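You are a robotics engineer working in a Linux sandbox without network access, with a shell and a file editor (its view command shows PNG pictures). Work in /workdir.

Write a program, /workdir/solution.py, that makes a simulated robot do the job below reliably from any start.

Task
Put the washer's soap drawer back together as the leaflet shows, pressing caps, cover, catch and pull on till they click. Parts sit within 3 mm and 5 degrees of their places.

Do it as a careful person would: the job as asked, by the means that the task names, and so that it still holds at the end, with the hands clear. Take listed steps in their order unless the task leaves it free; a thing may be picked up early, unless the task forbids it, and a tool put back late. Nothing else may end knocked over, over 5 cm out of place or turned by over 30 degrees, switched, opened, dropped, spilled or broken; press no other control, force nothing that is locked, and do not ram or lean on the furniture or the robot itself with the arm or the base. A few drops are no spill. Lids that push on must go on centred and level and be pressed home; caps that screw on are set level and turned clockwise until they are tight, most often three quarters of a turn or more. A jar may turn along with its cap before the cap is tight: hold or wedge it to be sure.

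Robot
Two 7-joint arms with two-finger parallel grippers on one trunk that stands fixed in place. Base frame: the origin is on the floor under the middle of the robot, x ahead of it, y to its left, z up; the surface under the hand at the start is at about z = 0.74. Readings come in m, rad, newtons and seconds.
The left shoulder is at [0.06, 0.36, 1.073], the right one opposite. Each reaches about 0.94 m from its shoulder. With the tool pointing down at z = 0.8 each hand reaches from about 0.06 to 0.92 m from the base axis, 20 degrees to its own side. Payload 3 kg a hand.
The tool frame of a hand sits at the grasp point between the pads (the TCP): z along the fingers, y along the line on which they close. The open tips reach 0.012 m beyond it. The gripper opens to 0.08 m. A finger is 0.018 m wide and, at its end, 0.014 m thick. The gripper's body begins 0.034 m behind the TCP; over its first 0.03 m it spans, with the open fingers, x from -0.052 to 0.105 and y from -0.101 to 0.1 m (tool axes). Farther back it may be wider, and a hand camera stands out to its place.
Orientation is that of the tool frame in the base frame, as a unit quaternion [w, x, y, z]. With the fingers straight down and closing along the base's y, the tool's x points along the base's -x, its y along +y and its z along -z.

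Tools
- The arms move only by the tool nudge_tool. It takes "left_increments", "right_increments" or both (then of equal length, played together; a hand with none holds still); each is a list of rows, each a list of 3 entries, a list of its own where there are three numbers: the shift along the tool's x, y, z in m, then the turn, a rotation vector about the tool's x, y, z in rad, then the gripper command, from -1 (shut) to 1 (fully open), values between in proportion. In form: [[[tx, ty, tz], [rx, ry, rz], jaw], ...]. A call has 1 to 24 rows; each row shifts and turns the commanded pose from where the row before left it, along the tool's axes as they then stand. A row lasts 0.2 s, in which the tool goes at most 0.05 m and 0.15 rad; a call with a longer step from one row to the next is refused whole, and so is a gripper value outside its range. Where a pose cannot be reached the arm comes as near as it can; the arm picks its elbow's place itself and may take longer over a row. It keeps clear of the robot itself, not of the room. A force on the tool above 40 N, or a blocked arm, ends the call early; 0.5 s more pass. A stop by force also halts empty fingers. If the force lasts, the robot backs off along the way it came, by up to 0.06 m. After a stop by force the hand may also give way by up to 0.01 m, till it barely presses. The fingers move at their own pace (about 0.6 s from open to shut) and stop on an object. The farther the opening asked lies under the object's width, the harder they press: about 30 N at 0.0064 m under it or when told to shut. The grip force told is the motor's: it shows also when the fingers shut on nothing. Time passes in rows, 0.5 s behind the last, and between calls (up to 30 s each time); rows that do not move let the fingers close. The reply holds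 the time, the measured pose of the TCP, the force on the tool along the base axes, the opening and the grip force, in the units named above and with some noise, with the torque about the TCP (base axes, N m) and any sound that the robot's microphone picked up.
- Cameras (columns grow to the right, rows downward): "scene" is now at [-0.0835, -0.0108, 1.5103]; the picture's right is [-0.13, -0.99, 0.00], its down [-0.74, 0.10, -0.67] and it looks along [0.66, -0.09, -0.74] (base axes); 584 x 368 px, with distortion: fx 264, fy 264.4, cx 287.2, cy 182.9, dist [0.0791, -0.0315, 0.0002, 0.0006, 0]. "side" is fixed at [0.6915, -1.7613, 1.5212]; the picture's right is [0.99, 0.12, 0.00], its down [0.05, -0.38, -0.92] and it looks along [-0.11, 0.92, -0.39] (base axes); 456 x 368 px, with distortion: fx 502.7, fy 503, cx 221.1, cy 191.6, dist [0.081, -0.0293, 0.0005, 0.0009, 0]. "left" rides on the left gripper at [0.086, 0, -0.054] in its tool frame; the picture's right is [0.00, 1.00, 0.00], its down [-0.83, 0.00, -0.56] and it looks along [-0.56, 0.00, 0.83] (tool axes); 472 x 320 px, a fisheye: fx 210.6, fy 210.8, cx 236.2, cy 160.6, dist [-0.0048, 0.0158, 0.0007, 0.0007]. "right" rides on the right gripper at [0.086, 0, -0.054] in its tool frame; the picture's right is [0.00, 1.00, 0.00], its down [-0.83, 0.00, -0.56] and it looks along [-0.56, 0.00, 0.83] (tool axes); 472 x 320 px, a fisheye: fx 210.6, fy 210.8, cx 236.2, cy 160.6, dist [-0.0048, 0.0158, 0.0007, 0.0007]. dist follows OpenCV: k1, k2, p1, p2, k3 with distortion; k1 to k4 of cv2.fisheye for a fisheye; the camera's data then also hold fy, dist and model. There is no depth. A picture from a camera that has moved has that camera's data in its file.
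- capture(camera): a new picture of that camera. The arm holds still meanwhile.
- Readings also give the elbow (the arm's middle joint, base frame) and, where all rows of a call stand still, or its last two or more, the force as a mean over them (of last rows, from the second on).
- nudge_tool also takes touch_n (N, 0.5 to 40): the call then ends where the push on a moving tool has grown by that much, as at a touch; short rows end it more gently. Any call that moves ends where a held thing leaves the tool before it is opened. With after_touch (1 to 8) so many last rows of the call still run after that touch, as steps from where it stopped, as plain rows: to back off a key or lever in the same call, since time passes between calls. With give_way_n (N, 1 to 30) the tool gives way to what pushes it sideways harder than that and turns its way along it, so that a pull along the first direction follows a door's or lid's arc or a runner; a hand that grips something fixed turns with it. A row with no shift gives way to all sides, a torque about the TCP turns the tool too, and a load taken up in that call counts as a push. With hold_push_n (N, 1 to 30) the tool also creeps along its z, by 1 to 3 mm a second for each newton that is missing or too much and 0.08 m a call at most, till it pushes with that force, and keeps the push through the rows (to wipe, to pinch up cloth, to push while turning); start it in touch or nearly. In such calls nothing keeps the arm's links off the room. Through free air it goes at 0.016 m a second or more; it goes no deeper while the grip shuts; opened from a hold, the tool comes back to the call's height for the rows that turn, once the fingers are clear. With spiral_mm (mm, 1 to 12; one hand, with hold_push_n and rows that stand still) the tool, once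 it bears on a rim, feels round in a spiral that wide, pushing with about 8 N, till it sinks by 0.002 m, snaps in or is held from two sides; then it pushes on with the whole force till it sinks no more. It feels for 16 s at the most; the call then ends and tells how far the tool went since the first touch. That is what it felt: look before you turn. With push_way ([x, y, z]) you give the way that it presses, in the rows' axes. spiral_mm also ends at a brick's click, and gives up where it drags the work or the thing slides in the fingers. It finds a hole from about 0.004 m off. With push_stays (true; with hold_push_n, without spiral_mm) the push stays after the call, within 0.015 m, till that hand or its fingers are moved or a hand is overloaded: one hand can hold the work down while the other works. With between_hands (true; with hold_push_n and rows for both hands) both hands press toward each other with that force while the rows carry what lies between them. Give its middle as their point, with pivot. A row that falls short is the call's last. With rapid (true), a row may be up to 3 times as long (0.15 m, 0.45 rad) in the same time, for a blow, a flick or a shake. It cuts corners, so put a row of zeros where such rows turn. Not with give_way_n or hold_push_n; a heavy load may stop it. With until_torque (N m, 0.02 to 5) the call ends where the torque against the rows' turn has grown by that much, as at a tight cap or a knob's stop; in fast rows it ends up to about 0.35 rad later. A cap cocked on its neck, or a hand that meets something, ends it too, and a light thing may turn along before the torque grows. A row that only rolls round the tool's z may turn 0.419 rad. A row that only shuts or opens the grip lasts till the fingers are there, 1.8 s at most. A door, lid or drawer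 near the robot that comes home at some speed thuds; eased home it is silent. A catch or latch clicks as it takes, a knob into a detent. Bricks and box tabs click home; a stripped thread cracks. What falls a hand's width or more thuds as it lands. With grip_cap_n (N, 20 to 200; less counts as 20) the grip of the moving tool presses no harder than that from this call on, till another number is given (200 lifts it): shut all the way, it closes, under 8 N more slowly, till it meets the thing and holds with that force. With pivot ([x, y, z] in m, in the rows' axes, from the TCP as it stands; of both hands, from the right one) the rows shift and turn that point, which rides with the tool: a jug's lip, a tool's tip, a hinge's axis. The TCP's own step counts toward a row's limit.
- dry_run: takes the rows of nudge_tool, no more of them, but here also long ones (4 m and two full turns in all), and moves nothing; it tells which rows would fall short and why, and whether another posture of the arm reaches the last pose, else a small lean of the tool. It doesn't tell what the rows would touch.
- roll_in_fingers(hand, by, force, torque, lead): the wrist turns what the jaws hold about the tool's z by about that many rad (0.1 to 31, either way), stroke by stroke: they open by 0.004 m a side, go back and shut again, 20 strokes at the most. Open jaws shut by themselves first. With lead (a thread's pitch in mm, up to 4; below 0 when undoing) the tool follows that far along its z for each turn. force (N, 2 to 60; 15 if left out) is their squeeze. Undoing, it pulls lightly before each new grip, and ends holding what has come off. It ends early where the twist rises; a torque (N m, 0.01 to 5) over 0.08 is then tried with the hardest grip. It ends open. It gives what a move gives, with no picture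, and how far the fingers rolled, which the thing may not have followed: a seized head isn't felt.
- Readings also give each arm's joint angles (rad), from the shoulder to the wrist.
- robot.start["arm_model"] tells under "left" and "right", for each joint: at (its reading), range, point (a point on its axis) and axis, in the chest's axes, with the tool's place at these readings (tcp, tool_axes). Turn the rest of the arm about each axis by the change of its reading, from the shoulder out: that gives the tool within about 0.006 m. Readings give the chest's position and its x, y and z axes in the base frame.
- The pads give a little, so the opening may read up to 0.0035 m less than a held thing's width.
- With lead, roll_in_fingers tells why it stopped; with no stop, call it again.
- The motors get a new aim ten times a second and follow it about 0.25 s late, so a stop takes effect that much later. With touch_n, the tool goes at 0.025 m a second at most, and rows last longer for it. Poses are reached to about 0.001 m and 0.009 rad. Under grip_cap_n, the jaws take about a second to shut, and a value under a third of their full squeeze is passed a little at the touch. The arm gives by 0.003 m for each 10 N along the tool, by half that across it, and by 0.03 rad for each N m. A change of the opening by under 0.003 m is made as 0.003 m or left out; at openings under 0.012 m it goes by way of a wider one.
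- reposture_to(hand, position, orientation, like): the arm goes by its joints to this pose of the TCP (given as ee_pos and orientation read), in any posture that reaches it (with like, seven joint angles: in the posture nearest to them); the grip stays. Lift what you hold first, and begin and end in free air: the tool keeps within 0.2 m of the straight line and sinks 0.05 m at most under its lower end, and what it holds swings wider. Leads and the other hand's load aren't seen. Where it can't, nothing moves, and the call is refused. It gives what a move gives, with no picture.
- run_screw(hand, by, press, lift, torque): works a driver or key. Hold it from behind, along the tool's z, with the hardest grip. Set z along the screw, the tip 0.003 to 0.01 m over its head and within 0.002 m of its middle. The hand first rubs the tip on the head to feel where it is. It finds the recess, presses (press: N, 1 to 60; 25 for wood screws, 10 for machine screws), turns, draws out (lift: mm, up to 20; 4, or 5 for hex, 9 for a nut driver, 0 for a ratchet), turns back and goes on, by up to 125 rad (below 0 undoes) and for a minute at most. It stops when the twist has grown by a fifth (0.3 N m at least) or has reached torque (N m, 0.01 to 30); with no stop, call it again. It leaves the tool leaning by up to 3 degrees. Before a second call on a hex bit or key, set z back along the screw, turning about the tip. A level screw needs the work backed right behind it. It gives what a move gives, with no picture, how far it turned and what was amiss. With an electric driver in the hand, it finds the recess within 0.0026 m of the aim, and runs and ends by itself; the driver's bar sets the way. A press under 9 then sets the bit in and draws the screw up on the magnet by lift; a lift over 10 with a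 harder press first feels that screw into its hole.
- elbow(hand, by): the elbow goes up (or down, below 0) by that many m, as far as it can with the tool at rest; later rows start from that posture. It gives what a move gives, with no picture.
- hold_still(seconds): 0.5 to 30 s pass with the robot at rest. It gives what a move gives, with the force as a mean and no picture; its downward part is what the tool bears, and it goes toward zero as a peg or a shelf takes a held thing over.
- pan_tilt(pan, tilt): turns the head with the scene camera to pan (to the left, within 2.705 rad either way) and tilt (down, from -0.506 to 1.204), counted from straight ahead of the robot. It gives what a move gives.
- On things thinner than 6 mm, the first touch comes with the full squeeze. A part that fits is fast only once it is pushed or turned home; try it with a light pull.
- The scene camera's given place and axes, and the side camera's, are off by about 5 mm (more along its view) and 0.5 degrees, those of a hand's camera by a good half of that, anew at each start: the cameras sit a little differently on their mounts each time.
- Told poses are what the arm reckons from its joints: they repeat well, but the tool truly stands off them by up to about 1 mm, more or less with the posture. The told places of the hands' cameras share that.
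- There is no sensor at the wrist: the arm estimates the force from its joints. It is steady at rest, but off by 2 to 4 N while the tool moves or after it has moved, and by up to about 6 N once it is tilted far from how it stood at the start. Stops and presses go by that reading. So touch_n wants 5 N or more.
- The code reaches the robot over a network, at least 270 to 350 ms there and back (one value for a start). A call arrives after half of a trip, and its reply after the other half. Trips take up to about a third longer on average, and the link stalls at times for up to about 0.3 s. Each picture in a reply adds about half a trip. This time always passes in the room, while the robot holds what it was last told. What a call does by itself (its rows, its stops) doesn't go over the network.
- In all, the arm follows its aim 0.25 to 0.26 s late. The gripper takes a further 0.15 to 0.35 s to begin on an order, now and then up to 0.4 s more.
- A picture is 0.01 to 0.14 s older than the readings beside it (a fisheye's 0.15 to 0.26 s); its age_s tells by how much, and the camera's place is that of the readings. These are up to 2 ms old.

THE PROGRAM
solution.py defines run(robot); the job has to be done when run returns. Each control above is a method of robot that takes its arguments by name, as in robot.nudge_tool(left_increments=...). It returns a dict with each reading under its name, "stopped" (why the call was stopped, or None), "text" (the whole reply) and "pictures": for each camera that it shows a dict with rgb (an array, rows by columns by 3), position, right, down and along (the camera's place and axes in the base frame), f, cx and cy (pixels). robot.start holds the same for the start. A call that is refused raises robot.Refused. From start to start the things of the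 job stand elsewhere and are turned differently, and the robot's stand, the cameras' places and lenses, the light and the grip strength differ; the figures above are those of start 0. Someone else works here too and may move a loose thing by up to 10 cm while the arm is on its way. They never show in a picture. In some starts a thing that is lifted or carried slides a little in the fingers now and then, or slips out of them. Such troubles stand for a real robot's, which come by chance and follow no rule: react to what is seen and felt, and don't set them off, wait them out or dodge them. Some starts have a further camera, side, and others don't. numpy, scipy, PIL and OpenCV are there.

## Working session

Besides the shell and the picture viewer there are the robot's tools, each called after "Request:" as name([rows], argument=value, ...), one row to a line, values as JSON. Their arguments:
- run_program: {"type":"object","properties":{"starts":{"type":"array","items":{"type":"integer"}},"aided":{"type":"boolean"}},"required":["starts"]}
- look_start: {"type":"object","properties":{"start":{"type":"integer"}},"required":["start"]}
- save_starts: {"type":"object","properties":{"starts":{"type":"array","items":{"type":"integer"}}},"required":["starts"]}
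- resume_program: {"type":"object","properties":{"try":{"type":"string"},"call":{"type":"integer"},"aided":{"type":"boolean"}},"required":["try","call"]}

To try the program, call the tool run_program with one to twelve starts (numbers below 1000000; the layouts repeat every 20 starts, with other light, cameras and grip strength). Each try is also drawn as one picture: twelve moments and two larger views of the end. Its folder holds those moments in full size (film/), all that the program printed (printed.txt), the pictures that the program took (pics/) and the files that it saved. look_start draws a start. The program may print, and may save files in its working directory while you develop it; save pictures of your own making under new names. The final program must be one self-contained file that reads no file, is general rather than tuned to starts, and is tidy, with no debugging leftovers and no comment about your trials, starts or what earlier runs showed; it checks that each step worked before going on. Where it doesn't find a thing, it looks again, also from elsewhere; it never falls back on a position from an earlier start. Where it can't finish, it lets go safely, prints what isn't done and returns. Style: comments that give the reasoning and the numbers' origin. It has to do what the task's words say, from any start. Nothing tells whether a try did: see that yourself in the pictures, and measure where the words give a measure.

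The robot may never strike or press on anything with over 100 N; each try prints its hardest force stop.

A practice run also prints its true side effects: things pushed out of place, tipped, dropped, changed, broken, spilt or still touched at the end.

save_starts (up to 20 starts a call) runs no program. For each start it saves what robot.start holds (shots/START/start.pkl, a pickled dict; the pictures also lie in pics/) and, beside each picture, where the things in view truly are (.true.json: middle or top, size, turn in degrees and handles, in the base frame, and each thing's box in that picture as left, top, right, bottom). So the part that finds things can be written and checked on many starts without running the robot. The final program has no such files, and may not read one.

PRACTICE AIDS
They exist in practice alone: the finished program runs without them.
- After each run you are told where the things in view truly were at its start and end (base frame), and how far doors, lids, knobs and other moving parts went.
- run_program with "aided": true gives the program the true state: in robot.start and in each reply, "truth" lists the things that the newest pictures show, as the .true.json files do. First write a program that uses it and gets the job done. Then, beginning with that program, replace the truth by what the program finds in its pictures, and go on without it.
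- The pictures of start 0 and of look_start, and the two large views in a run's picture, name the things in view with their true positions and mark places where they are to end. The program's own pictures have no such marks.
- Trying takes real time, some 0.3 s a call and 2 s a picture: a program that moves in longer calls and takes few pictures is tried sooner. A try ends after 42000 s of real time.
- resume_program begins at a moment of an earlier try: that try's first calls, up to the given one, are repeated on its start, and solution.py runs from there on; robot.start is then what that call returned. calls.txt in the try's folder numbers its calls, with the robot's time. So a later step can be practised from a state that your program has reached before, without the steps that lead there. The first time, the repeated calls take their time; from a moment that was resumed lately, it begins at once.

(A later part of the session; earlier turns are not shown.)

```bash
cd /workdir; cat src/f_move.py src/g_find.py
```

```text
# ----------------------------------------------------------------------------
# Moving the hands through what is known of the room.
# ----------------------------------------------------------------------------

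ROW = 0.2                   # seconds
FAR = 30 * MM               # more room between the arms than this is not told apart
EASE = 0.06                 # rad that a planned posture keeps from the joints' ends
CRUISE = 85 * MM            # over the tallest part (71 mm), wherever it may have been moved to

# A part in a hand: the grip that was planned, and the tool's pose in the part's frame as last seen.
Load = namedtuple("Load", "name grip grasp")


class Trouble(Exception):
    """Something did not go as planned: look round and take the step up again."""


class Slip(Trouble):
    """A part has fallen. It is sought where it fell before the whole table is."""


def other(hand):
    return HANDS[hand == "left"]


@lru_cache(4)
def relief_of(things, table):
    return Relief([(shape_of(name), np.reshape(T, (4, 4))) for name, T in things], table)


class Hands:
    """Both arms, what they hold, and the things that they have to keep clear of."""

    def __init__(self, robot):
        self.robot, self.state = robot, robot.start
        chest = pose(self.state["chest position"], np.array(self.state["chest axes"]).T)
        self.arms = {hand: Arm(self.state["arm_model"][hand], chest) for hand in HANDS}
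        self.asked = dict.fromkeys(HANDS, WIDEST)
        self.held = dict.fromkeys(HANDS)
        self.things = {}                # poses of what stands in the room
        self.table = 0.74               # as the task tells it, until the body has been measured
        self.mounts = {hand: np.eye(4) for hand in HANDS}
        self.clicks = 0

    def tool(self, hand):
        w, *xyz = self.state[hand + "_orientation"]
        return pose(self.state[hand + "_ee_pos"], Rotation.from_quat([*xyz, w]).as_matrix())

    def joints(self, hand):
        return np.array(self.state[hand + "_joint angles"])

    def opening(self, hand):
        return self.state[hand + "_opening"]

    def picture(self, hand):
        shot = self.robot.capture(camera=hand)["pictures"][hand]
        picture = Picture(shot, hand, self.mounts)
        picture.hands = [(CHIN, picture.tool), (fingers(self.opening(hand)), picture.tool),
                         *self.solids(other(hand), self.tool(other(hand)))[:2]]
        picture.loads = {load.name: self.tool(side) @ inv(load.grasp) for side, load in self.held.items() if load}
        return picture

    def home(self, hand):
        """High up beside the arm's own shoulder, out of the other arm's way."""
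        return shift(0.42, 1.6 * self.arms[hand].shoulder[1], self.table + 0.28) @ DOWN

    # -- room ----------------------------------------------------------------

    def relief(self, **changed):
        """The relief of the things, with some of them elsewhere or (None) gone."""
        things = {**self.things, **changed}
        return relief_of(tuple((name, tuple(T.flat)) for name, T in things.items() if T is not None), self.table)

    def solids(self, hand, T):
        """The shapes and poses of a hand with what it holds, for one pose of the tool or many."""
        load = self.held[hand]
        return [(PALM, T), (fingers(self.opening(hand)), T)] + (
            [(shape_of(load.name), T @ inv(load.grasp))] if load else [])

    def height(self, hand, T):
        return min(apply(B, shape.corners)[:, 2].min() for shape, B in self.solids(hand, T)) - self.table

    def clearance(self, hand, poses, margin):
        relief = self.relief()
        return np.min([relief.clearance(shape, B, margin) for shape, B in self.solids(hand, np.array(poses))], 0)

    def link_room(self, hand, postures):
        """The gap between the arm's links and the table or the leaflet at each posture."""
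        balls = self.arms[hand].balls(postures)
        gaps = balls[..., 2] - self.table
        if "leaflet" in self.things:
            own = apply(inv(self.things["leaflet"]), balls.reshape(-1, 3))
            gaps = np.minimum(gaps, SHAPES["leaflet"].distance(own).reshape(gaps.shape))
        return gaps.min(1) - LINK

    def stance(self, hand, q=None, T=None):
        """The balls of an arm and the solids of its hand, as they stand or at another posture."""
        if q is None:
            q, T = self.joints(hand), self.tool(hand)
        return self.arms[hand].balls(q)[0], self.solids(hand, T)

    @staticmethod
    def arm_room(one, two):
        """The least gap between two arms, given by their stances."""
        gaps = [np.linalg.norm(one[0][:, None] - two[0], axis=2).min() - 2 * LINK]
        for (_, solids), (balls, _) in ((one, two), (two, one)):
            gaps += [shape.distance(apply(inv(T), balls)).min() - LINK for shape, T in solids]
        return min(gaps + [gap(a, A, b, B, FAR) for a, A in one[1] for b, B in two[1]])

    # -- moves ---------------------------------------------------------------

    def play(self, hand, steps, **guard):
        """Sends steps as rows; True if the robot stopped before their end."""
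        jaw = float(np.clip(2 * self.asked[hand] / WIDEST - 1, -1, 1))
        rows = [[[float(v) for v in step[:3]], [float(v) for v in step[3:]], jaw] for step in steps]
        for first in range(0, len(rows), 24):
            self.state = self.robot.nudge_tool(**{hand + "_increments": rows[first:first + 24]}, **guard)
            self.clicks += "snap" in str(self.state.get("heard"))
            lost = "left the tool" in str(self.state["stopped"])
            for side, load in self.held.items():
                if load and (self.opening(side) < 0.4 * load.grip.width or (lost and side == hand)):
                    T = self.tool(side) @ inv(load.grasp)
                    fall = self.relief().clearance(shape_of(load.name), T[None], 0)[0]
                    self.held[side], self.things[load.name] = None, raised(T, -max(fall, 0))
                    raise Slip("the part slipped out of the fingers")
            if self.state["stopped"]:
                return True
        return False

    def steps(self, poses, speed):
        """Even steps through the poses; the turn's pace goes with the speed (m/s)."""
        spin = min(0.14, 5 * speed * ROW)
        spans = [apart(A, B) for A, B in zip(poses, poses[1:])]
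        marks = np.cumsum([0] + [max(far / (speed * ROW), angle / spin, 1e-6) for far, angle in spans])
        at = np.interp(np.linspace(0, marks[-1], int(marks[-1]) + 2), marks, np.arange(len(poses)))
        legs = np.minimum(at.astype(int), len(poses) - 2)
        path = [between(poses[leg], poses[leg + 1], a - leg) for leg, a in zip(legs, at)]
        return [step_between(A, B) for A, B in zip(path, path[1:])]

    def line(self, hand, goal, speed=0.06):
        if self.play(hand, self.steps([self.tool(hand), goal], speed)):
            raise Trouble("the hand was stopped")

    def feel(self, hand, goal, touch=6, speed=0.025):
        """Goes straight toward a pose; True if the hand met something (touch, in N) on the way."""
        return self.play(hand, self.steps([self.tool(hand), goal], speed), touch_n=touch)

    def sink(self, hand, goal, entry, beyond=0.0, touch=6, speed=0.025):
        """Goes down through a pose till it is beyond it or meets something; gives the height left.

        Friction in the joints leaves the hand up to 1 mm off after a change of direction. So it is
        aimed anew at the upright line through the goal, down to the height entry.
        """
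        for height in (*np.linspace(self.tool(hand)[2, 3] - goal[2, 3], entry, 3)[1:], -beyond):
            if self.feel(hand, raised(goal, height), touch, speed):
                break
        return self.tool(hand)[2, 3] - goal[2, 3]

    def lift(self, hand, by):
        self.line(hand, raised(self.tool(hand), by))

    def jaws(self, hand, opening):
        self.asked[hand] = min(opening, WIDEST)
        self.play(hand, [np.zeros(6)])

    def rise(self, hand):
        """Takes the hand straight up into free air; there an empty one opens, to clear the view."""
        lacking = CRUISE - self.height(hand, self.tool(hand))
        if lacking > 10 * MM:
            self.lift(hand, lacking)
        if not self.held[hand] and self.asked[hand] < WIDEST:
            self.jaws(hand, WIDEST)

    def ways(self, hand, goal):
        """Paths to a pose as (postures, poses, their middle part), the plainest first.

        A path goes straight up, across and straight down. Across, it follows even turns of the
        joints, which keeps them in range.
        """
        arm, start, home = self.arms[hand], self.tool(hand), self.home(hand)
        q_goal, _ = arm.solve(goal)
        for by_home in (False, True):
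            for level in (CRUISE, 0.14, 0.22, 0.32):
                up, down = ([raised(T, z) for z in np.linspace(0, max(0, level - self.height(hand, T)), 8)]
                            for T in (start, goal))
                q_up, _ = arm.solve(up, self.joints(hand))
                q_down, room = arm.solve(down[::-1], q_goal[0])
                if room.min() >= 0:
                    stops = [q_up[-1], *(arm.solve(home)[0] if by_home else []), q_down[0]]
                    q = np.vstack([np.linspace(a, b, 3 + int(np.abs(b - a).max() / 0.04))[1:]
                                   for a, b in zip(stops, stops[1:])])
                    across = list(arm.frames(q)[0])
                    yield np.vstack([q_up, q, q_down]), up + across + down[::-1], across

    def clear_way(self, hand, goal):
        """The first path that keeps 12 mm from the things and 25 mm from the other arm.

        Where one of its ends is tighter than that, the path may be as tight.
        """
        others = self.stance(other(hand))
        for postures, poses, across in self.ways(hand, goal):
            links = self.link_room(hand, postures)
            if self.clearance(hand, across, 12).min() < 10 * MM or links.min() < min(links[0], links[-1], 0.015) - MM:
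                continue
            ends = [self.arm_room(self.stance(hand, postures[i], poses[i]), others) for i in (0, -1)]
            if ends[1] > 0 and all(self.arm_room(self.stance(hand, q, T), others) > min(*ends, 25 * MM) - 2 * MM
                                   for q, T in zip(postures, poses)):
                return poses
        return None

    def follow(self, hand, poses):
        if poses is None:
            raise Trouble("no clear way")
        if self.play(hand, self.steps(poses, 0.15 if self.held[hand] else 0.2)):
            raise Trouble("the hand was stopped on its way")
        if apart(self.tool(hand), poses[-1])[0] > 5 * MM:
            self.line(hand, poses[-1])
            if apart(self.tool(hand), poses[-1])[0] > 5 * MM:
                raise Trouble("the hand fell short of its goal")

    def park(self, hand):
        if apart(self.tool(hand), self.home(hand))[0] > 0.02:
            self.follow(hand, self.clear_way(hand, self.home(hand)))

    def travel(self, hand, goal):
        """Goes to a pose through free air, after the other hand has made way."""
        self.park(other(hand))
        self.follow(hand, self.clear_way(hand, goal))


# ----------------------------------------------------------------------------
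# Searching pictures for a part.
#
# The pictures are laid onto a level plane at the height of the part's top. There the edges of
# that top fall on one another, and all others drift apart. A rectangle of the top's size is tried
# at every place and turn, and the best few are handed on to be fitted and judged.
# ----------------------------------------------------------------------------

def plan_view(pictures, tone, grid, blur):
    """On a grid of points: how much of a part's colour the pictures show, and which way it grows."""
    total, weights = 0, 0
    for picture in pictures:
        pixels = picture.project(grid).astype(np.float32)
        colours = picture.sample(pixels, blur)
        light = np.maximum(colours @ BRIGHT, 0) + 10
        value = colours @ TONES[tone] / light / 2 if tone in TONES else np.log(light)
        slope = np.stack(np.gradient(value))
        layers = np.array([np.clip(value, 0, 1) * (tone in TONES), *slope / (np.hypot(*slope) + 0.05)])
        sight = picture.camera[:3, 3] - grid
        weight = cv2.remap(picture.open, pixels, None, cv2.INTER_LINEAR) * np.maximum(sight[..., 2], 0)
        weight /= np.linalg.norm(sight, axis=-1) ** 3          # as many pixels as it spends on the spot
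        total, weights = total + weight * layers, weights + weight
    return total / (weights + 2)


def top_of(shape, rest):
    """The uppermost face of a part's block as it rests: its middle, and its half sides as vectors."""
    lo, hi = shape.block
    sides = rest[:3, :3] * (hi - lo) / 2
    up = np.argmax(np.abs(rest[2, :3]))
    return apply(rest, (lo + hi) / 2) + sides[:, up] * np.sign(sides[2, up]), np.delete(sides, up, 1).T[:, :2]


def rectangle_scores(layers, halves, yaw):
    """How well a rectangle (half sides in cells), turned by yaw, fits a plan view at each cell.

    The sides count by the root of their evidence, so that four faint ones beat one strong line.
    """
    span = int(np.hypot(*layers.shape[1:]))
    M = cv2.getRotationMatrix2D((layers.shape[2] / 2, layers.shape[1] / 2), -yaw / DEG, 1)
    M[:, 2] += (span - np.array(layers.shape[:0:-1])) / 2
    layers = np.tensordot(turn(x=-yaw)[:3, :3], layers, 1).astype(np.float32)
    colour, *slopes = (cv2.warpAffine(layer, M, (span, span)) for layer in layers)
    cells = np.rint(halves).astype(int)
    score = cv2.blur(colour, tuple(2 * cells[::-1] - 1))
    for axis, slope in enumerate(slopes):
        length = 2 * cells[1 - axis] + 1
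        mean = cv2.blur(slope, (length, 1) if axis == 0 else (1, length))
        for side in (1, -1):
            share = 0.5 * np.sqrt(cells[1 - axis]) / np.sqrt(cells).sum()
            score += share * np.sqrt(np.maximum(side * np.roll(mean, side * cells[axis], axis), 0))
    return cv2.warpAffine(score, M, layers.shape[:0:-1], flags=cv2.WARP_INVERSE_MAP | cv2.INTER_LINEAR)


def proposals(name, rest, pictures, area, relief, count):
    """The poses in which a resting part's top best fits the pictures, within an area (two corners)."""
    shape = shape_of(name)
    middle, sides = top_of(shape, rest)
    halves = np.linalg.norm(sides, axis=1)
    grain = np.clip(halves.min() / 6, 1.7 * MM, 4 * MM)
    halves = np.maximum(halves / grain, 1)
    reach = int(np.hypot(*halves)) + 2
    (x0, y0), (x1, y1) = np.array(area) + np.array([[-reach], [reach]]) * grain
    grid = np.moveaxis(np.mgrid[x0:x1:grain, y0:y1:grain, :1], 0, -1)[:, :, 0] + [0, 0, middle[2]]
    # What other things already account for is no evidence.
    layers = plan_view(pictures, shape.tone, grid, round(grain / (3 * MM), 1)) * (relief.above(grid, 3) > 0.5 * MM)
    best, yaws = np.zeros((2, *grid.shape[:2]))
    for yaw in np.linspace(0, np.pi, 8 + int(1.5 * reach), endpoint=False):
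        score = rectangle_scores(layers, halves, yaw)
        yaws[score > best] = yaw - heading_of(sides[0])
        best = np.maximum(best, score)
    peaks = np.argwhere((best == ndimage.maximum_filter(best, 7 + int(halves.min()))) & (best > 0))
    peaks = peaks[np.all((peaks >= reach) & (peaks < np.array(best.shape) - reach), 1)]
    alike = abs(rest[2, 2]) > 0.99 and len(twins(name)) > 1
    return [shift(*grid[i, j, :2]) @ turn(z=yaws[i, j] + half) @ shift(*-middle[:2]) @ rest
            for i, j in sorted(peaks, key=lambda peak: -best[tuple(peak)])[:count]
            for half in ((0,) if alike else (0, np.pi))]


def socket_evidence(name, T, pictures, around):
    """Above 0 where the pictures show dark sockets in the underside of a part at T.

    It is below 0 where they show that face plain, and 0 where they do not show it.
    """
    places, solid = SOCKETS.get(kind(name), ((), 0))
    circle = apply_each(twins("cap"), np.array([[MM, 0, 0]]))[:, 0]
    total, weights = 0, 0
    for y in places:
        points = apply(T @ shift(y=y * MM), np.vstack([circle, solid * circle]))
        for picture in pictures:
            sight = picture.camera[:3, 3] - points[0]
            facing = -unit(sight) @ T[:3, 2]
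            if facing > 0.25 and picture.shows(points, around + picture.hands).all():
                hole, face = np.split(picture.sample(picture.project(points)).max(1), 2)
                weight = (facing / np.linalg.norm(sight)) ** 2
                total += weight * np.clip(0.75 - hole.mean() / (np.median(face) + 1), -0.25, 0.25)
                weights += weight
    return total / (weights + 2)


# ----------------------------------------------------------------------------
# A part that has fallen may lean on anything. Poses are drawn at random, and those whose edges
# best meet edges that nothing else accounts for are bred from.
# ----------------------------------------------------------------------------

SLANTS = 12                 # edges are sorted into so many directions


def stray_edges(picture, tone, things):
    """For each direction, a map of the unexplained edges that may belong to a part of this tone."""
    image = picture.blurred(0.8)
    light = np.maximum(image @ BRIGHT, 0) + 15
    if tone in TONES:
        colour = image @ TONES[tone] / light
        channels, fitting = (np.log(light), colour), colour > 0.2
    else:
        channels, fitting = (np.log(light),), np.ptp(image, axis=2) / light < 0.25
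    fitting = cv2.dilate(fitting.astype(np.uint8), np.ones((5, 5))) * picture.open
    maps = np.zeros((SLANTS, *light.shape), np.float32)
    for channel in channels:
        slope = np.stack(np.gradient(channel)[::-1], -1)
        steepness = np.linalg.norm(slope, axis=-1)
        rows, columns = np.nonzero(fitting * (steepness > 0.015))
        normals = unit(slope[rows, columns])
        ahead, behind = (ndimage.map_coordinates(steepness, (rows + s * normals[:, 1], columns + s * normals[:, 0]),
                                                 order=1) for s in (1, -1))
        crest = steepness[rows, columns] >= np.maximum(ahead, behind)
        crest[crest] = ~picture.claimed(marks(np.c_[columns, rows][crest], normals[crest]), things)
        slants = np.rint(heading_of(normals.T) / np.pi * SLANTS).astype(int) % SLANTS
        np.maximum.at(maps, (slants[crest], rows[crest], columns[crest]),
                      np.minimum(steepness[rows, columns][crest] / 0.05, 1))
    return maps


def meeting_edges(shape, poses, views, count):
    """How well about so many edge points of a shape meet the views' edges, at each of many poses."""
    some = slice(None, None, max(1, len(shape.points) // count))
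    points, tangents, face1, face2 = (a[some] for a in (shape.points, shape.tangents, shape.face1, shape.face2))
    scores = np.zeros(len(poses))
    for picture, depths, maps in views:
        to_camera = inv(picture.camera) @ poses
        eyes = -np.einsum("nji,nj->ni", to_camera[:, :3, :3], to_camera[:, :3, 3])
        front1, front2 = (eyes @ face.T > np.sum(face * points, 1) for face in (face1, face2))
        seen = (front1 != front2) | (front1 & (np.sum(face1 * face2, 1) < 0.5))
        at, ahead = (apply_each(to_camera, p)[seen] for p in (points, points + MM * tangents))
        pixels = picture.pixels(at)
        slants = np.rint((heading_of((picture.pixels(ahead) - pixels).T) / np.pi + 0.5) * SLANTS).astype(int) % SLANTS
        columns, rows = np.clip(np.rint(pixels), 0, picture.size - 1).astype(int).T
        gains = (maps[slants, rows, columns] - 0.3) * (np.linalg.norm(at, axis=1) < depths[rows, columns] + 4 * MM)
        scores += np.bincount(np.nonzero(seen)[0], gains, len(poses))
    return scores


def fallen_poses(name, pictures, things, relief, around, reach):
    """The most likely poses of a part that lies anyhow, within reach of a point."""
    shape, chance = shape_of(name), np.random.default_rng(0)
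    edges = [(p, p.depths(solids_of(things) + p.hands), stray_edges(p, shape.tone, things)) for p in pictures]
    extent = (shape.hi - shape.lo) / 2
    levers = np.sqrt(np.sum(extent ** 2) - extent ** 2)
    poses = np.tile(np.eye(4), (60000, 1, 1))
    poses[:, :3, :3] = Rotation.random(len(poses), random_state=0).as_matrix()
    poses[:, :2, 3] = around[:2] + chance.normal(0, reach / 2, (len(poses), 2))
    poses = poses @ shift(*-shape.middle)
    # It lies somewhere between the table and the top of what is under it.
    low, high = relief.table - apply_each(poses, shape.corners)[..., 2].min(1), -relief.clearance(shape, poses, 4)
    poses[:, 2, 3] += low + (high - low) * chance.random(len(poses))
    for spread, kept, count in ((10, 1500, 50), (7, 600, 70), (4, 200, 120), (2, 60, 200)):
        views = []
        for picture, depths, maps in edges:
            wide = ndimage.maximum_filter(maps, (3, spread + 1, spread + 1), mode="wrap")
            views.append((picture, depths, ndimage.uniform_filter(wide, (1, spread + 1, spread + 1))))
        scores = np.concatenate([meeting_edges(shape, batch, views, count)
                                 for batch in np.array_split(poses, 1 + len(poses) // 3000)])
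        best = np.argsort(-scores)[:kept]
        poses, scores = poses[best], scores[best]
        for _ in range(25):
            steps = chance.normal(0, 1, (kept, 6)) * spread * MM * 2 ** chance.uniform(-2, 1, (kept, 1))
            moves = np.tile(np.eye(4), (kept, 1, 1))
            moves[:, :3, :3], moves[:, :3, 3] = Rotation.from_rotvec(steps[:, 3:] / levers).as_matrix(), steps[:, :3] / 2
            tries = poses @ shift(*shape.middle) @ moves @ shift(*-shape.middle)
            tries[:, 2, 3] += np.maximum(relief.table - apply_each(tries, shape.corners)[..., 2].min(1), 0)
            gains = meeting_edges(shape, tries, views, count)
            poses[gains > scores], scores = tries[gains > scores], np.maximum(gains, scores)
    poses, distinct = poses[np.argsort(-scores)], []
    for T in poses:
        if all(KDTree(apply(B, shape.corners)).query(apply(T, shape.corners))[0].mean() > 3 * MM for B in distinct):
            distinct.append(T)
    return distinct[:6]
```

```bash
cd /workdir; cat src/h_plan.py
```

```text
# ----------------------------------------------------------------------------
# Choosing grasps, and how a part gets from where it lies to its seat.
# ----------------------------------------------------------------------------

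# Where the pads' middle may go (mm), along which axis they close, how thick the part is there, and
# what speaks against it. The costly ones are for parts that have fallen or lie hemmed in.
PINCHES = {
    "divider": [((x, 0, 38), 1, 3.6, abs(x) / 60) for x in (0, 55, -55, 95, -95)]
    + [((x, 0, 23), 2, 46, 2 + abs(x) / 60) for x in (0, 55, -55, 90, -90)],
    "green": [((0, 0, 43), 0, 3.6, 0), ((0, 0, 14), 1, 56, 2), ((0, 0, 25), 2, 51, 3)],
    "gate": [((0, 0, 52), 0, 3.6, 0), ((0, 0, 14), 1, 56, 2), ((0, 0, 30), 2, 60, 3)],
    "insert": [((20.1, 0, 28.5), 0, 3.2, 0)] + [((x, 0, z), 1, 56, 3) for x in (0, 45, -45) for z in (10, 32)]
    + [((x, y, 21), 2, 42, 3) for x in (0, 45, -45) for y in (20, -20)],
    "cap": [((0, 0, 20), 1, 18, 0), ((0, 0, 8), 1, 18, 1), ((0, 0, 13.5), 2, 27, 1)],
    "cover": [((0, 0, 20.5), 1, 7, 0)] + [((x, 0, 9), 1, 55, 3) for x in (0, 45, -45)],
    "catch": [((0, 0, 19), 1, 20, 0), ((0, 0, 19), 0, 30, 0.5), ((0, 0, 11), 1, 20, 1), ((0, 0, 11), 0, 30, 1),
              ((0, 0, 11), 2, 22, 1)],
    "panel": [((0, y, 64), 0, 20, abs(y) / 25) for y in (0, 50, -50)]
    + [((0, y, 35.5), 2, 71, 3) for y in (64, -64)] + [((19, y, 11), 2, 21, 3) for y in (0,)],
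    "pull": [((0, y, 23.5), 0, 17, abs(y) / 20) for y in (0, 38, -38)]
    + [((0, y, 10), axis, width, 2) for y in (0, 38, -38) for axis, width in ((0, 17), (2, 20))],
}

# No finger fits between the pull and the panel's face. So the pull is held by its top 5 mm and let
# go where the fingertips reach the panel's top, this far over its seat; the face guides it down.
PULL_DROP = 36.5 * MM

# A grip: which hand, which of the part's grasps, and how wide the part is there. To take the part,
# the hand comes with an opening to the approach pose in the frame start (the part's, or a twin's).
# Where that is askew to the grasp, the closing pads turn the part square.
Grip = namedtuple("Grip", "cost hand index grasp width start approach opening askew")

# A carry ends with the part at its seat ("seat"), on the table ("table") or in the air ("pass"),
# where the other hand takes it over.
Carry = namedtuple("Carry", "name grip goal end taker", defaults=[None])


@lru_cache(None)
def grasps(part):
    """All grasps of a part: the tool's poses in its frame, their widths and costs."""
    shape, rows = SHAPES[part], []
    pad = np.mgrid[-8.5:9, 0:1, -4.5:12].reshape(3, -1).T * MM          # a point for each square mm
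    for point, axis, width, cost in PINCHES[part]:
        for y in (np.eye(3)[axis], -np.eye(3)[axis]):
            z = np.eye(3)[0] if axis == 2 else -np.eye(3)[2]
            for pitch in range(-180, 180, 15 if cost > 1 else 5):
                for back in (0, 4, 8):
                    T = pose(np.array(point) * MM, np.c_[np.cross(y, z), y, z]) @ turn(y=pitch * DEG)
                    T = T @ shift(z=-PAD - back * MM)
                    touching = min(np.sum(shape.distance(apply(T @ shift(y=side * (width / 2 - 0.7) * MM), pad)) < 0)
                                   for side in (-1, 1))
                    if (touching >= 30 and shape.nearest(apply(T, fingers((width + 6) * MM).skin), FAR) > 1 * MM
                            and PALM.nearest(apply(inv(T), shape.skin), FAR) > 4 * MM):
                        rows.append((T, width * MM, cost + 0.1 * back + 20 / touching))
    return [np.array(column) for column in zip(*rows)]


def askew_to(tools, yaw, roll):
    """Tool poses turned about their pads: round the upright, and so that one finger dips."""
    pads = tools[..., :3, 3] + PAD * tools[..., :3, 2]
    axes = unit(np.cross(tools[..., :3, 1], (0, 0, 1)))
    R = turn(z=yaw)[:3, :3] @ Rotation.from_rotvec(roll * axes).as_matrix()
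    turned = tools.copy()
    turned[:, :3, :3] = R @ tools[:, :3, :3]
    turned[:, :3, 3] = pads - PAD * turned[:, :3, 2]
    return turned


def squared(grip, grasp):
    """A grasp as the closed pads make it: they centre the part between them and square it up."""
    return nudged(grip.grasp, step_between(grip.grasp, grasp) * [1, 0, 1, 0, 1, 0])


class Planner:
    """Finds the next carry for one part."""

    def __init__(self, hands, name):
        self.hands, self.name, self.shape = hands, name, shape_of(name)
        self.grasps, self.widths, self.costs = grasps(kind(name))
        self.finals = None

    def efforts(self, hand, tools, wanted):
        """How awkward the wanted ones of these poses are; infinite for the rest and out of reach."""
        efforts = np.full(len(tools), np.inf)
        if wanted.any():
            q, room = self.hands.arms[hand].solve(tools[wanted])
            lean = np.arccos(np.clip(-tools[wanted, 2, 2], -1, 1))
            efforts[wanted] = np.where((room > EASE) & (self.hands.link_room(hand, q) > 0.01),
                                       3 * lean + 4 * np.maximum(0.4 - room, 0), np.inf)
        return efforts

    def openings(self, relief, tools, widths, plays=(12, 8, 5, 3)):
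        """The widest openings (play in mm a side) with which the hand comes down freely, or 0."""
        openings = np.zeros(len(tools))
        left = tools[:, 2, 2] < -0.4
        left[left] = apply_each(tools[left], PALM.corners)[..., 2].min(1) > self.hands.table + 4 * MM
        left[left] = relief.clearance(PALM, tools[left], 5) > 4 * MM
        for play in plays:
            for width in np.unique(widths[left]):
                opening, some = np.clip(width + 2 * play * MM, NARROWEST, WIDEST), left & (widths == width)
                some[some] = relief.clearance(fingers(opening), tools[some], 1) > 0.8 * MM
                openings[some], left[some] = opening, False
        return openings

    def grips(self, T, askew=False):
        """The ways to take the part where it lies, the easiest first."""
        starts, count = T @ twins(self.name), len(self.grasps)
        square = (starts[:, None] @ self.grasps).reshape(-1, 4, 4)
        index = np.flatnonzero(square[:, 2, 2] < -0.4)
        square, best = square[index], {}
        relief, around = (self.hands.relief(**{self.name: there}) for there in (T, None))
        for yaw, roll in [(y, r) for y in range(-60, 61, 20) for r in (0, 12, -12, 24, -24)] if askew else [(0, 0)]:
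            tools, widths = askew_to(square, yaw * DEG, roll * DEG), self.widths[index % count]
            openings = self.openings(relief, tools, widths, (30, 20, 12, 8, 5) if askew else (12, 8, 5, 3))
            if askew:       # the part needs room to turn into
                free = np.flatnonzero(openings)
                turned = askew_to(square[free], yaw * DEG, 0) @ np.linalg.inv(self.grasps[index[free] % count])
                openings[free] *= around.clearance(self.shape, turned, 3) > -7 * MM
            for hand in HANDS:
                costs = (self.efforts(hand, tools, openings > 0) + self.costs[index % count]
                         + 0.03 * abs(yaw) + 0.05 * abs(roll) + 0.3 * (openings < widths + 12 * MM))
                for i in np.flatnonzero(np.isfinite(costs)):
                    start, k = starts[index[i] // count], index[i] % count
                    if (hand, k) not in best or costs[i] < best[hand, k].cost:
                        best[hand, k] = Grip(costs[i], hand, k, self.grasps[k], widths[i], start,
                                             inv(start) @ tools[i], openings[i], askew)
        return sorted(best.values(), key=lambda grip: grip.cost)

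    def at_seat(self):
        """For each hand and grasp, the effort of holding the part at its seat and the pose for it."""
        if self.finals is None:
            seat = raised(seat_of(self.hands.things, self.name), PULL_DROP * (self.name == "pull"))
            ends = (seat @ twins(self.name))[::2 if kind(self.name) == "cap" else 1]
            tools = (ends[:, None] @ self.grasps).reshape(-1, 4, 4)
            relief = self.hands.relief(**{self.name: seat})
            free = self.openings(relief, tools, np.tile(self.widths, len(ends)), (3,)) > 0
            efforts = {hand: self.efforts(hand, tools, free).reshape(len(ends), -1) for hand in HANDS}
            self.finals = {hand: (table.min(0), ends[table.argmin(0)]) for hand, table in efforts.items()}
        return self.finals

    def direct(self, grips):
        finals = self.at_seat()
        costs = [np.inf if grip.askew else grip.cost + finals[grip.hand][0][grip.index] for grip in grips]
        if not np.isfinite(costs).any():
            return None
        grip = grips[np.argmin(costs)]
        return Carry(self.name, grip, "seat", finals[grip.hand][1][grip.index])

    def spots(self):
        """Two free places on the table near the robot, where both hands reach."""
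        hands = self.hands
        grid = np.array([(x, y, hands.table + 0.004) for x in np.arange(0.38, 0.69, 0.02)
                         for y in np.arange(-0.4, 0.41, 0.02)])
        free = np.min([shape_of(name).distance(apply(inv(T), grid))
                       for name, T in hands.things.items() if name != self.name], 0) - self.shape.size / 2
        merit = np.minimum(free, 0.12) - 0.2 * np.hypot(grid[:, 0] - 0.48, 0.7 * grid[:, 1])
        for _ in range(2):
            spot = grid[np.argmax(merit)]
            merit[np.linalg.norm(grid - spot, axis=1) < 0.15] = -np.inf
            yield shift(*spot[:2], hands.table)

    def relays(self, grips, rest):
        """Carries that lay the part on a free spot in this way, with the pose it comes to rest in.

        To be turned over it may be set down up to 15 degrees aslant; it rights itself from that.
        """
        relief, tilts = self.hands.relief(**{self.name: None}), (0, 5, -5, 10, -10, 15, -15)
        if grips[0].start[2, :3] @ rest[2, :3] > 0.95:
            grips, tilts = grips[:100], (0,)
        held, widths, costs, hands = (np.array([getattr(grip, field) for grip in grips])
                                      for field in ("grasp", "width", "cost", "hand"))
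        for spot in self.spots():
            found = []
            for yaw in range(0, 360, 30):
                T = spot @ turn(z=yaw * DEG) @ rest
                if relief.clearance(self.shape, T[None], 10)[0] < -1 * MM:
                    continue
                tools = np.vstack([T @ held @ turn(y=tilt * DEG) for tilt in tilts])
                ends = tools @ np.tile(np.linalg.inv(held), (len(tilts), 1, 1))
                lows = apply_each(ends, self.shape.corners)[..., 2].min(1) - self.hands.table
                tools[:, 2, 3] -= lows
                free = self.openings(relief, tools, np.tile(widths, len(tilts)), (4,)) > 0
                total = np.min([self.efforts(hand, tools, free & np.tile(hands == hand, len(tilts)))
                                for hand in HANDS], 0) + (costs + 0.1 * np.abs(tilts)[:, None]).ravel()
                i = np.argmin(total)
                if np.isfinite(total[i]):
                    grip = grips[i % len(grips)]
                    found.append((total[i], yaw, Carry(self.name, grip, "table", tools[i] @ inv(grip.grasp)), T))
            yield from ((carry, T) for _, _, carry, T in islice(sorted(found), 0, 9, 3))

    def passes(self, grips):
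        """A carry after which the other hand takes the part with a grasp that serves at its seat."""
        hands, pairs = self.hands, []
        for grip in grips[:60]:
            efforts = self.at_seat()[other(grip.hand)][0] + self.costs
            pairs += [(grip.cost + efforts[k], grip, k) for k in np.flatnonzero(np.isfinite(efforts))]
        middle = shift(0.52, 0, hands.table + 0.22)
        meetings = np.array([middle @ pose(rotation=R) @ shift(*-self.shape.middle)
                             for R in Rotation.random(1500, random_state=0).as_matrix()])
        for _, grip, k in sorted(pairs, key=lambda pair: pair[0])[:3000]:
            taker = Grip(0, other(grip.hand), k, self.grasps[k], self.widths[k], np.eye(4), self.grasps[k],
                         self.widths[k] + 20 * MM, False)
            solids = [[(PALM, g.grasp), (fingers(g.width + 20 * MM), g.grasp)] for g in (grip, taker)]
            if any(gap(a, A, b, B, FAR) < 20 * MM for a, A in solids[0] for b, B in solids[1]):
                continue
            tools = [meetings @ g.grasp for g in (grip, taker)]
            total = np.where(np.maximum(tools[0][:, 2, 2], tools[1][:, 2, 2]) < -0.1, 0, np.inf)
            for g, poses in zip((grip, taker), tools):
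                for back in (0, 0.1):
                    total += self.efforts(g.hand, poses @ shift(z=-back), np.isfinite(total)) ** 2
            for i in np.argsort(total)[:np.isfinite(total).sum()]:
                arms = [hands.arms[g.hand].balls(hands.arms[g.hand].solve(poses[i])[0])[0]
                        for g, poses in zip((grip, taker), tools)]
                if hands.arm_room(*((balls, [(PALM, poses[i])]) for balls, poses in zip(arms, tools))) > 19 * MM:
                    return Carry(self.name, grip, "pass", meetings[i], taker)
        return None

    def route(self, grips, relays):
        """The first carry of a way to the seat with up to so many stops on the table."""
        carry = grips and self.direct(grips)
        if carry or not grips:
            return carry
        usable = [rest for rest in rests(kind(self.name)) if relays > 1 or (relays and rest[2, 2] > 0.99)]
        for rest in sorted(usable, key=lambda rest: -rest[2, :3] @ (grips[0].start[2, :3] + (0, 0, 1.5))):
            for carry, T in self.relays(grips, rest):
                if self.route(self.grips(T), relays - 1):
                    return carry
        return self.passes(grips) if relays and self.shape.size > 0.06 else None

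    def toward_seat(self, grips):
        if any(np.isfinite(efforts).any() for efforts, _ in self.at_seat().values()):
            return self.route(grips, 1) or self.route(grips, 2)
        return None

    def aside(self, grips):
        """A carry that merely puts the part out of the way: if possible as it stood, else as it hangs."""
        if not grips:
            return None
        usual = sorted(rests(kind(self.name)), key=lambda rest: -rest[2, :3] @ grips[0].start[2, :3])
        hanging = standing(self.shape, DOWN @ inv(grips[0].grasp))
        return next((carry for rest in usual + [hanging] for carry, _ in self.relays(grips, rest)), None)


def next_carry(hands, name, loose):
    """The next carry for a part, or for a loose neighbour that keeps the hands from it or its seat."""
    things = hands.things

    def plan():
        planner = Planner(hands, name)
        return (planner.toward_seat(planner.grips(things[name]))
                or planner.toward_seat(planner.grips(things[name], askew=True)))

    carry = plan()
    if carry:
        return carry
    gaps = {n: min(gap(shape_of(name), T, shape_of(n), things[n], 0.15) for T in (things[name], seat_of(things, name)))
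            for n in loose if n != name}
    neighbours = {n: things.pop(n) for n in sorted(gaps, key=gaps.get) if gaps[n] < 0.15}
    helps = neighbours and plan()
    things.update(neighbours)
    for neighbour in neighbours if helps else ():
        planner = Planner(hands, neighbour)
        carry = planner.aside(planner.grips(things[neighbour]))
        if carry:
            return carry
    raise Trouble("no grasp within reach")
```

```bash
cd /workdir; cat src/i_look.py
```

```text
# ----------------------------------------------------------------------------
# Looking: where the things are, and how a part lies in the fingers.
# ----------------------------------------------------------------------------

# How far a pose may be off: along x, y and z in mm, then round them in degrees.
FLAT = (15, 15, 1.5, 0.2, 0.2, 10)
LOOSE = (15, 15, 4, 3, 3, 10)
FREE = (15, 15, 15, 20, 20, 20)
KNOWN = (3, 3, 0.6, 0.6, 0.6, 3)
SEATED = (0.7, 0.7, 0.1, 0.05, 0.05, 0.5)
IN_HAND = (4, 0.5, 4, 0.7, 6, 0.7)          # between the pads a part slides and swings, no more

TABLE = ((0.25, -0.8), (1.15, 0.8))         # the part of the table that is searched
MOVED = 0.12                                # how far someone may have moved a thing, and a bit
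# Shares of a thing's edges. A dim part between the fingers shows a good third of them, a part in the
# body over half, and one that lies in the open 0.7 and more.
DIM, SEEN, SURE, PLAIN = 0.25, 0.42, 0.55, 0.68

# Large things come first, so that they account for their edges before the small ones are sought.
SEARCH_ORDER = ("leaflet", "body", "rack", "panel", "insert", "cover", "green", "gate", "catch",
                "cap1", "cap2", "divider", "pull")

# From where the cameras survey the table, 0.3 m over it: the views overlap by more than half.
OUTLOOKS = {"left": ((0.42, 0.44), (0.65, 0.44), (0.65, 0.15), (0.42, 0.15)),
            "right": ((0.42, -0.48), (0.65, -0.48), (0.65, -0.16), (0.42, -0.16))}

# A pose that pictures speak for: the share of its edges that they show, and how much edge that is.
Sighting = namedtuple("Sighting", "merit amount T")
NOTHING = Sighting(0, 0, None)


def best_of(sightings):
    """The share counts most. But a tub fits the outline of one upside down too, and shows more."""
    return max(sightings, key=lambda sighting: sighting.merit ** 3 * sighting.amount, default=NOTHING)


class Eyes:
    """Keeps the poses of the things up to date."""

    def __init__(self, hands):
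        self.hands, self.things = hands, hands.things
        self.fitted = {}                    # poses in the body's frame of the parts that are in it
        self.facing = None                  # which way the body points, once that is certain
        self.surveys = 0

    def with_parts(self, name, T):
        return {name: T, **{part: T @ place for part, place in self.fitted.items() if name == "body"}}

    def note(self, name, T):
        self.things.update(self.with_parts(name, T))

    def fit_in(self, name):
        """Notes a part as fitted. It sits level on its seat, but with some play to the sides."""
        seat = seat_of(self.things, name)
        twin = min(self.things[name] @ twins(name), key=lambda twin: apart(twin, seat)[1])
        self.fitted[name] = inv(self.things["body"]) @ nudged(seat, step_between(seat, twin) * [1, 1, 0, 0, 0, 1])
        self.note("body", self.things["body"])

    # -- reading pictures ------------------------------------------------------

    def fit(self, guesses, pictures, **how):
        things, names = dict(self.things), [guess.name for guess in guesses]
        for guess in guesses:
            things.update(self.with_parts(guess.name, guess.T))
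        adjust(guesses, pictures, [solids_of({**things, **p.loads}, names) + p.hands for p in pictures], **how)

    def judge(self, name, T, pictures, spread=FLAT):
        """Fits a thing, starting at T, to the four nearest pictures.

        A freer pose always fits a little better, so it has to fit clearly better.
        """
        middle = middle_of(name, T)
        near = sorted(((np.linalg.norm(p.camera[:3, 3] - middle), i) for i, p in enumerate(pictures)
                       if p.inside(p.project(middle))))[:4]
        if not near:
            return NOTHING
        guess, pictures = Guess(name, T, spread), [pictures[i] for _, i in near]
        self.fit([guess], pictures, reaches=(3, 2, 2, 2) if spread is KNOWN else (10, 7, 5, 3, 2, 2),
                 slack=[0.6] * len(near))
        others = {n: B for n, B in self.things.items() if n not in self.with_parts(name, T)}
        found, sought = 0, 15
        for picture, (edge_marks, weights) in zip(pictures, guess.edges):
            own = ~picture.claimed(edge_marks, others)          # another thing's edge is no evidence
            found, sought = found + weights[own].sum(), sought + np.where(own, 1, 0.3).sum()
        merit = found / sought + socket_evidence(name, guess.T, pictures, solids_of(others))
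        merit += {KNOWN: 0.04, FLAT: 0, LOOSE: -0.04, FREE: -0.05}[spread]
        return Sighting(merit, np.mean(guess.sought * [far for far, _ in near]), guess.T)

    def search(self, name, pictures, area, count, enough):
        """Tries the ways in which a thing may lie on the table or stand in the rack, the usual first."""
        relief = self.hands.relief(**dict.fromkeys(self.with_parts(name, np.eye(4))))
        racked = [shift(z=SHAPES["rack"].hi[2])] if name in ("green", "gate") else []
        best = NOTHING
        for rest in racked + rests(kind(name)):
            tries = proposals(name, raised(rest, self.hands.table), pictures, area, relief, count)
            if name == "body" and self.facing is not None:
                tries = [T for T in tries if T[:3, 0] @ self.facing > 0]
            best = best_of([best] + [self.judge(name, T, pictures) for T in tries])
            if best.merit > enough:
                break
        if best.T is None:
            return best
        # An edge is easily taken for its neighbour, so the fit is tried from 7 mm to each side too.
        ways = [way for way in np.r_[best.T.T[:3, :3], -best.T.T[:3, :3]] if abs(way[2]) < 0.7]
        return best_of([best] + [self.judge(name, shift(*7 * MM * way) @ best.T, pictures) for way in ways])

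    def recheck(self, name, T, pictures):
        """The best fit near a pose."""
        spreads = (KNOWN, FLAT, LOOSE) if name in SEATS else (FLAT,)
        return best_of(self.judge(name, T, pictures, spread) for spread in spreads if T is not None)

    def recognise(self, names, pictures):
        """Finds these things in the pictures: where they were last, or else anywhere on the table."""
        lost = []
        for name in names:
            sighting = self.recheck(name, self.things.get(name), pictures)
            if sighting.merit > SURE:
                self.note(name, sighting.T)
            else:
                lost.append((name, sighting))
                self.things.pop(name, None)
        for name, sighting in lost:
            sighting = best_of([sighting, self.search(name, pictures, TABLE, 4, SURE)])
            if sighting.merit > SEEN:
                self.note(name, sighting.T)

    def nearby(self, name, pictures, enough):
        """Seeks a thing where it is thought to be, then on the table as far off as it may be moved."""
        best = self.recheck(name, self.things[name], pictures)
        if best.merit < enough:
            middle = middle_of(name, self.things[name])[:2]
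            found = self.search(name, pictures, (middle - MOVED, middle + MOVED), 2, np.inf)
            best = best_of([best, found, self.recheck(name, found.T, pictures)])
        return best

    def fallen(self, name, pictures):
        """Seeks a part in any pose. Its block is the same from four sides, so each of them is tried."""
        shape, others = shape_of(name), {n: T for n, T in self.things.items() if n != name}
        block = shift(*np.mean(shape.block, 0))
        flips = [block @ turn(*np.pi * axis) @ inv(block) for axis in np.r_[np.zeros((1, 3)), np.eye(3)]]
        poses = fallen_poses(name, pictures, others, self.hands.relief(**{name: None}),
                             middle_of(name, self.things[name]), MOVED)
        return best_of(self.judge(name, T @ flip, pictures, FREE)
                       for T in poses for flip in flips[:2 if len(twins(name)) > 1 else 4])

    def accept(self, name, sighting):
        if sighting.merit < SEEN:
            raise Trouble(f"the {kind(name)} is not where it was")
        self.note(name, sighting.T)

    def locate_body(self, pictures):
        self.accept("body", self.nearby("body", pictures, SURE))

    def in_fingers(self, hand, pictures, slack=None):
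        """Finds how a part lies in the fingers; it may have slid or swung since it was taken."""
        load, tool, tries = self.hands.held[hand], self.hands.tool(hand), []
        was = tool @ inv(squared(load.grip, load.grasp))
        slides = [(0, 0, 0), (0, 6, 0), (6, 0, 0), (-6, 0, 0), (0, 12, 0)]
        for x, z, swing in slides + [(0, z, swing) for swing in (8, -8, 16, -16, 28, -28) for z in (0, 7)]:
            slide = shift(x * MM, 0, PAD + z * MM) @ turn(y=swing * DEG) @ shift(z=-PAD)
            guess = Guess(load.name, tool @ slide @ inv(tool) @ was, IN_HAND, tool)
            self.fit([guess], pictures, reaches=(10, 7, 5, 3, 2, 2), slack=slack)
            # Between like fits the nearer one wins: each 10 mm cost 0.03.
            tries.append(Sighting(guess.support - 3 * farthest(load.name, guess.T, was), 1, guess.T))
            if best_of(tries).merit > SURE and len(tries) >= len(slides):
                break
        if best_of(tries).merit < DIM:
            raise Trouble(f"the {kind(load.name)} is not seen in the fingers")
        self.hands.held[hand] = load._replace(grasp=inv(best_of(tries).T) @ tool)

    def relate(self, hand, base, pictures):
        """Fits the part in a hand, the body and the part's base in it, all in the same pictures.

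        The second camera rides on the other arm, so its place is 2 mm in doubt until the body fixes it.
        """
        hands, tool = self.hands, self.hands.tool(hand)
        body = Guess("body", self.things["body"], FLAT)
        self.fit([body], pictures, reaches=(5, 3, 2, 2), slack=(0.2, 2))
        self.note("body", body.T)
        pictures[-1].settle()
        self.in_fingers(hand, pictures)
        load = hands.held[hand]
        guesses = [Guess(load.name, tool @ inv(load.grasp), IN_HAND, tool), Guess("body", body.T, FLAT)]
        guesses += [Guess(base, self.things[base], SEATED)] * (base != "body")
        self.fit(guesses, pictures, reaches=(3, 2, 2), slack=(0.2, 1))
        if guesses[1].support < SEEN:
            raise Trouble("the body is not where it was")
        if base != "body":
            self.fitted[base] = inv(guesses[1].T) @ guesses[2].T
        self.note("body", guesses[1].T)
        hands.held[hand] = load._replace(grasp=inv(guesses[0].T) @ tool)

    # -- going to look ---------------------------------------------------------

    def views(self, hand, name, T, dislike, slopes, distance, screens, asides=(0,)):
        """Free poses from which a hand's camera sees a thing, as (cost, pose, posture), the best first.

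        dislike gives the cost of each heading. The lens is wide, so the thing may lie aside.
        """
        hands, shape = self.hands, shape_of(name)
        target, points = apply(T, shape.middle), apply(T, shape.skin[::max(1, len(shape.skin) // 50)])
        options = np.array([(heading, slope * DEG, far, aside * DEG) for heading in np.arange(-180, 180, 15) * DEG
                            for slope in slopes for far in distance + np.array([0, 0.05, 0.1]) for aside in asides])
        tools = np.array([viewpoint(target, *option) for option in options])
        postures, rooms = hands.arms[hand].solve(tools)
        costs = (dislike(options[:, 0]) + np.abs(options[:, 1] - slopes[0] * DEG) + 8 * options[:, 2]
                 + 0.6 * np.abs(options[:, 3]) + 0.1 * np.abs(postures[:, 6] - hands.joints(hand)[6])
                 + 2 * np.maximum(0, 0.3 - rooms))
        good = np.flatnonzero((rooms > EASE) & (hands.link_room(hand, postures) > 25 * MM)
                              & (hands.clearance(hand, tools, 12) > 15 * MM))
        good = [i for i in good if hands.height(hand, tools[i]) > CRUISE - 10 * MM]
        for i in good:
            eye = (tools[i] @ LENS)[:3, 3]
            hidden = [solid.first_hit(apply(inv(B), eye), apply(inv(B), points)) < 0.99 for solid, B in screens]
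            costs[i] += 3 * np.any(hidden, 0).mean()
        return [(costs[i], tools[i], postures[i]) for i in sorted(good, key=lambda i: costs[i])]

    def look(self, name, dislike, slopes, distance, sides=HANDS):
        """A picture of a thing, by the free hand that has the better view of it."""
        hands, T = self.hands, self.things[name]
        screens = solids_of(self.things, [name])
        options = []
        for hand in sides:
            fetching = 0.5 * (apart(hands.tool(hand), hands.home(hand))[0] < 0.02) + 5 * bool(hands.held[hand])
            options += [(cost + fetching, hand, tool) for cost, tool, _ in
                        self.views(hand, name, T, dislike, slopes, distance, screens)[:5]]
        for _, hand, tool in sorted(options, key=lambda option: option[0]):
            hands.park(other(hand))
            poses = hands.clear_way(hand, tool)
            if poses:
                hands.follow(hand, poses)
                return hands.picture(hand)
        raise Trouble(f"no view of the {kind(name)}")

    def watch(self, hand, name, T, dislike):
        """Brings a hand's camera to look at what the other hand holds; gives its way there, or None."""
        hands = self.hands
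        others = hands.stance(other(hand))
        screens = solids_of(self.things) + others[1][:2]
        free = (tool for _, tool, q in self.views(hand, name, T, dislike, (30, 40, 22), 0.2, screens, (0, 30, -30))
                if hands.arm_room(hands.stance(hand, q, tool), others) >= FAR)
        for tool in islice(free, 25):
            poses = hands.clear_way(hand, tool)
            if poses:
                hands.follow(hand, poses)
                return poses
        return None

    def inspect(self, name):
        """Finds a part exactly, from two sides, or from four if it is not plain to see.

        One view is along its z, to tell a cap's ends apart.
        """
        T = self.things[name]
        along, far = heading_of(T[:3, 2] if abs(T[2, 2]) < 0.7 else T[:3, 0]), 0.15 + 0.3 * shape_of(name).size
        pictures = [self.look(name, lambda heading: 4 * np.sin(heading - along - quarter) ** 2, (50, 65), far)
                    for quarter in (0, np.pi / 2)]
        seated = off_seat(self.things, name).near
        if gap(shape_of(name), T, SHAPES["body"], self.things["body"], 0.05) < 0.05:
            place = inv(self.things["body"]) @ T
            self.locate_body(pictures)          # it is light and may have slid, taking the part along
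            self.things[name] = self.things["body"] @ place if seated else T
        best = self.nearby(name, pictures, SURE if seated else np.inf)
        if best.merit < (SURE if seated else PLAIN):
            for first in [heading_of(picture.camera[:3, 2]) for picture in pictures]:
                pictures.append(self.look(name, lambda heading: np.cos(heading - first), (70, 85, 55), far))
            best = best_of([self.nearby(name, pictures, np.inf), self.fallen(name, pictures)])
        self.accept(name, best)
        return farthest(name, T, best.T) < 0.03

    def calibrate(self):
        """Finds how the cameras sit on the hands: from three sides, the body must be in one place."""
        hands = self.hands
        for hand in HANDS:
            out = heading_of(self.things["body"][:3, 3] - hands.arms[hand].shoulder)
            pictures = [self.look("body", lambda heading: np.abs(wrap(heading - out - side * DEG)), slopes, 0.2, [hand])
                        for side, slopes in ((-80, (60, 45)), (0, (85, 70, 55)), (80, (60, 45)))]
            self.locate_body(pictures)
            fits = []
            for half in (0, np.pi):         # only its stubs and its rail tell the body's ends apart
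                hands.mounts[hand] = np.eye(4)
                body = Guess("body", self.things["body"] @ turn(z=half), (15, 15, 2, 0.1, 0.1, 10))
                self.fit([body], pictures, reaches=(10, 8, 8, 5, 5, 3, 3, 2, 2), mount=hand)
                fits.append((body, hands.mounts[hand]))
            body, hands.mounts[hand] = max(fits, key=lambda fit: fit[0].support)
            if np.min(body.found / (body.sought + 1)) < SURE:
                raise Trouble("the body moved while the cameras were being set")
            self.note("body", body.T)
        hands.table, self.facing = body.T[2, 3], body.T[:3, 0]

    def survey(self):
        """Looks the whole table over, each time from other places, and finds all that is loose."""
        hands, pictures = self.hands, []
        aside = (0, 1, -1)[self.surveys % 3]
        self.surveys += 1
        for hand in HANDS:
            hands.park(other(hand))
            for x, y in OUTLOOKS[hand]:
                view = viewpoint(np.array([x, y - 0.08 * aside, hands.table + 0.3]), 25 * DEG * aside, 65 * DEG, 0)
                poses = hands.clear_way(hand, view)
                if poses:
                    hands.follow(hand, poses)
                    pictures.append(hands.picture(hand))
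        self.recognise(SEARCH_ORDER[:2], pictures)
        if "body" not in self.things:
            raise Trouble("the body is nowhere to be seen")
        if self.facing is None:
            self.calibrate()
        taken = [*self.fitted, *(load.name for load in hands.held.values() if load)]
        self.recognise([name for name in SEARCH_ORDER[2:] if name not in taken], pictures)
```

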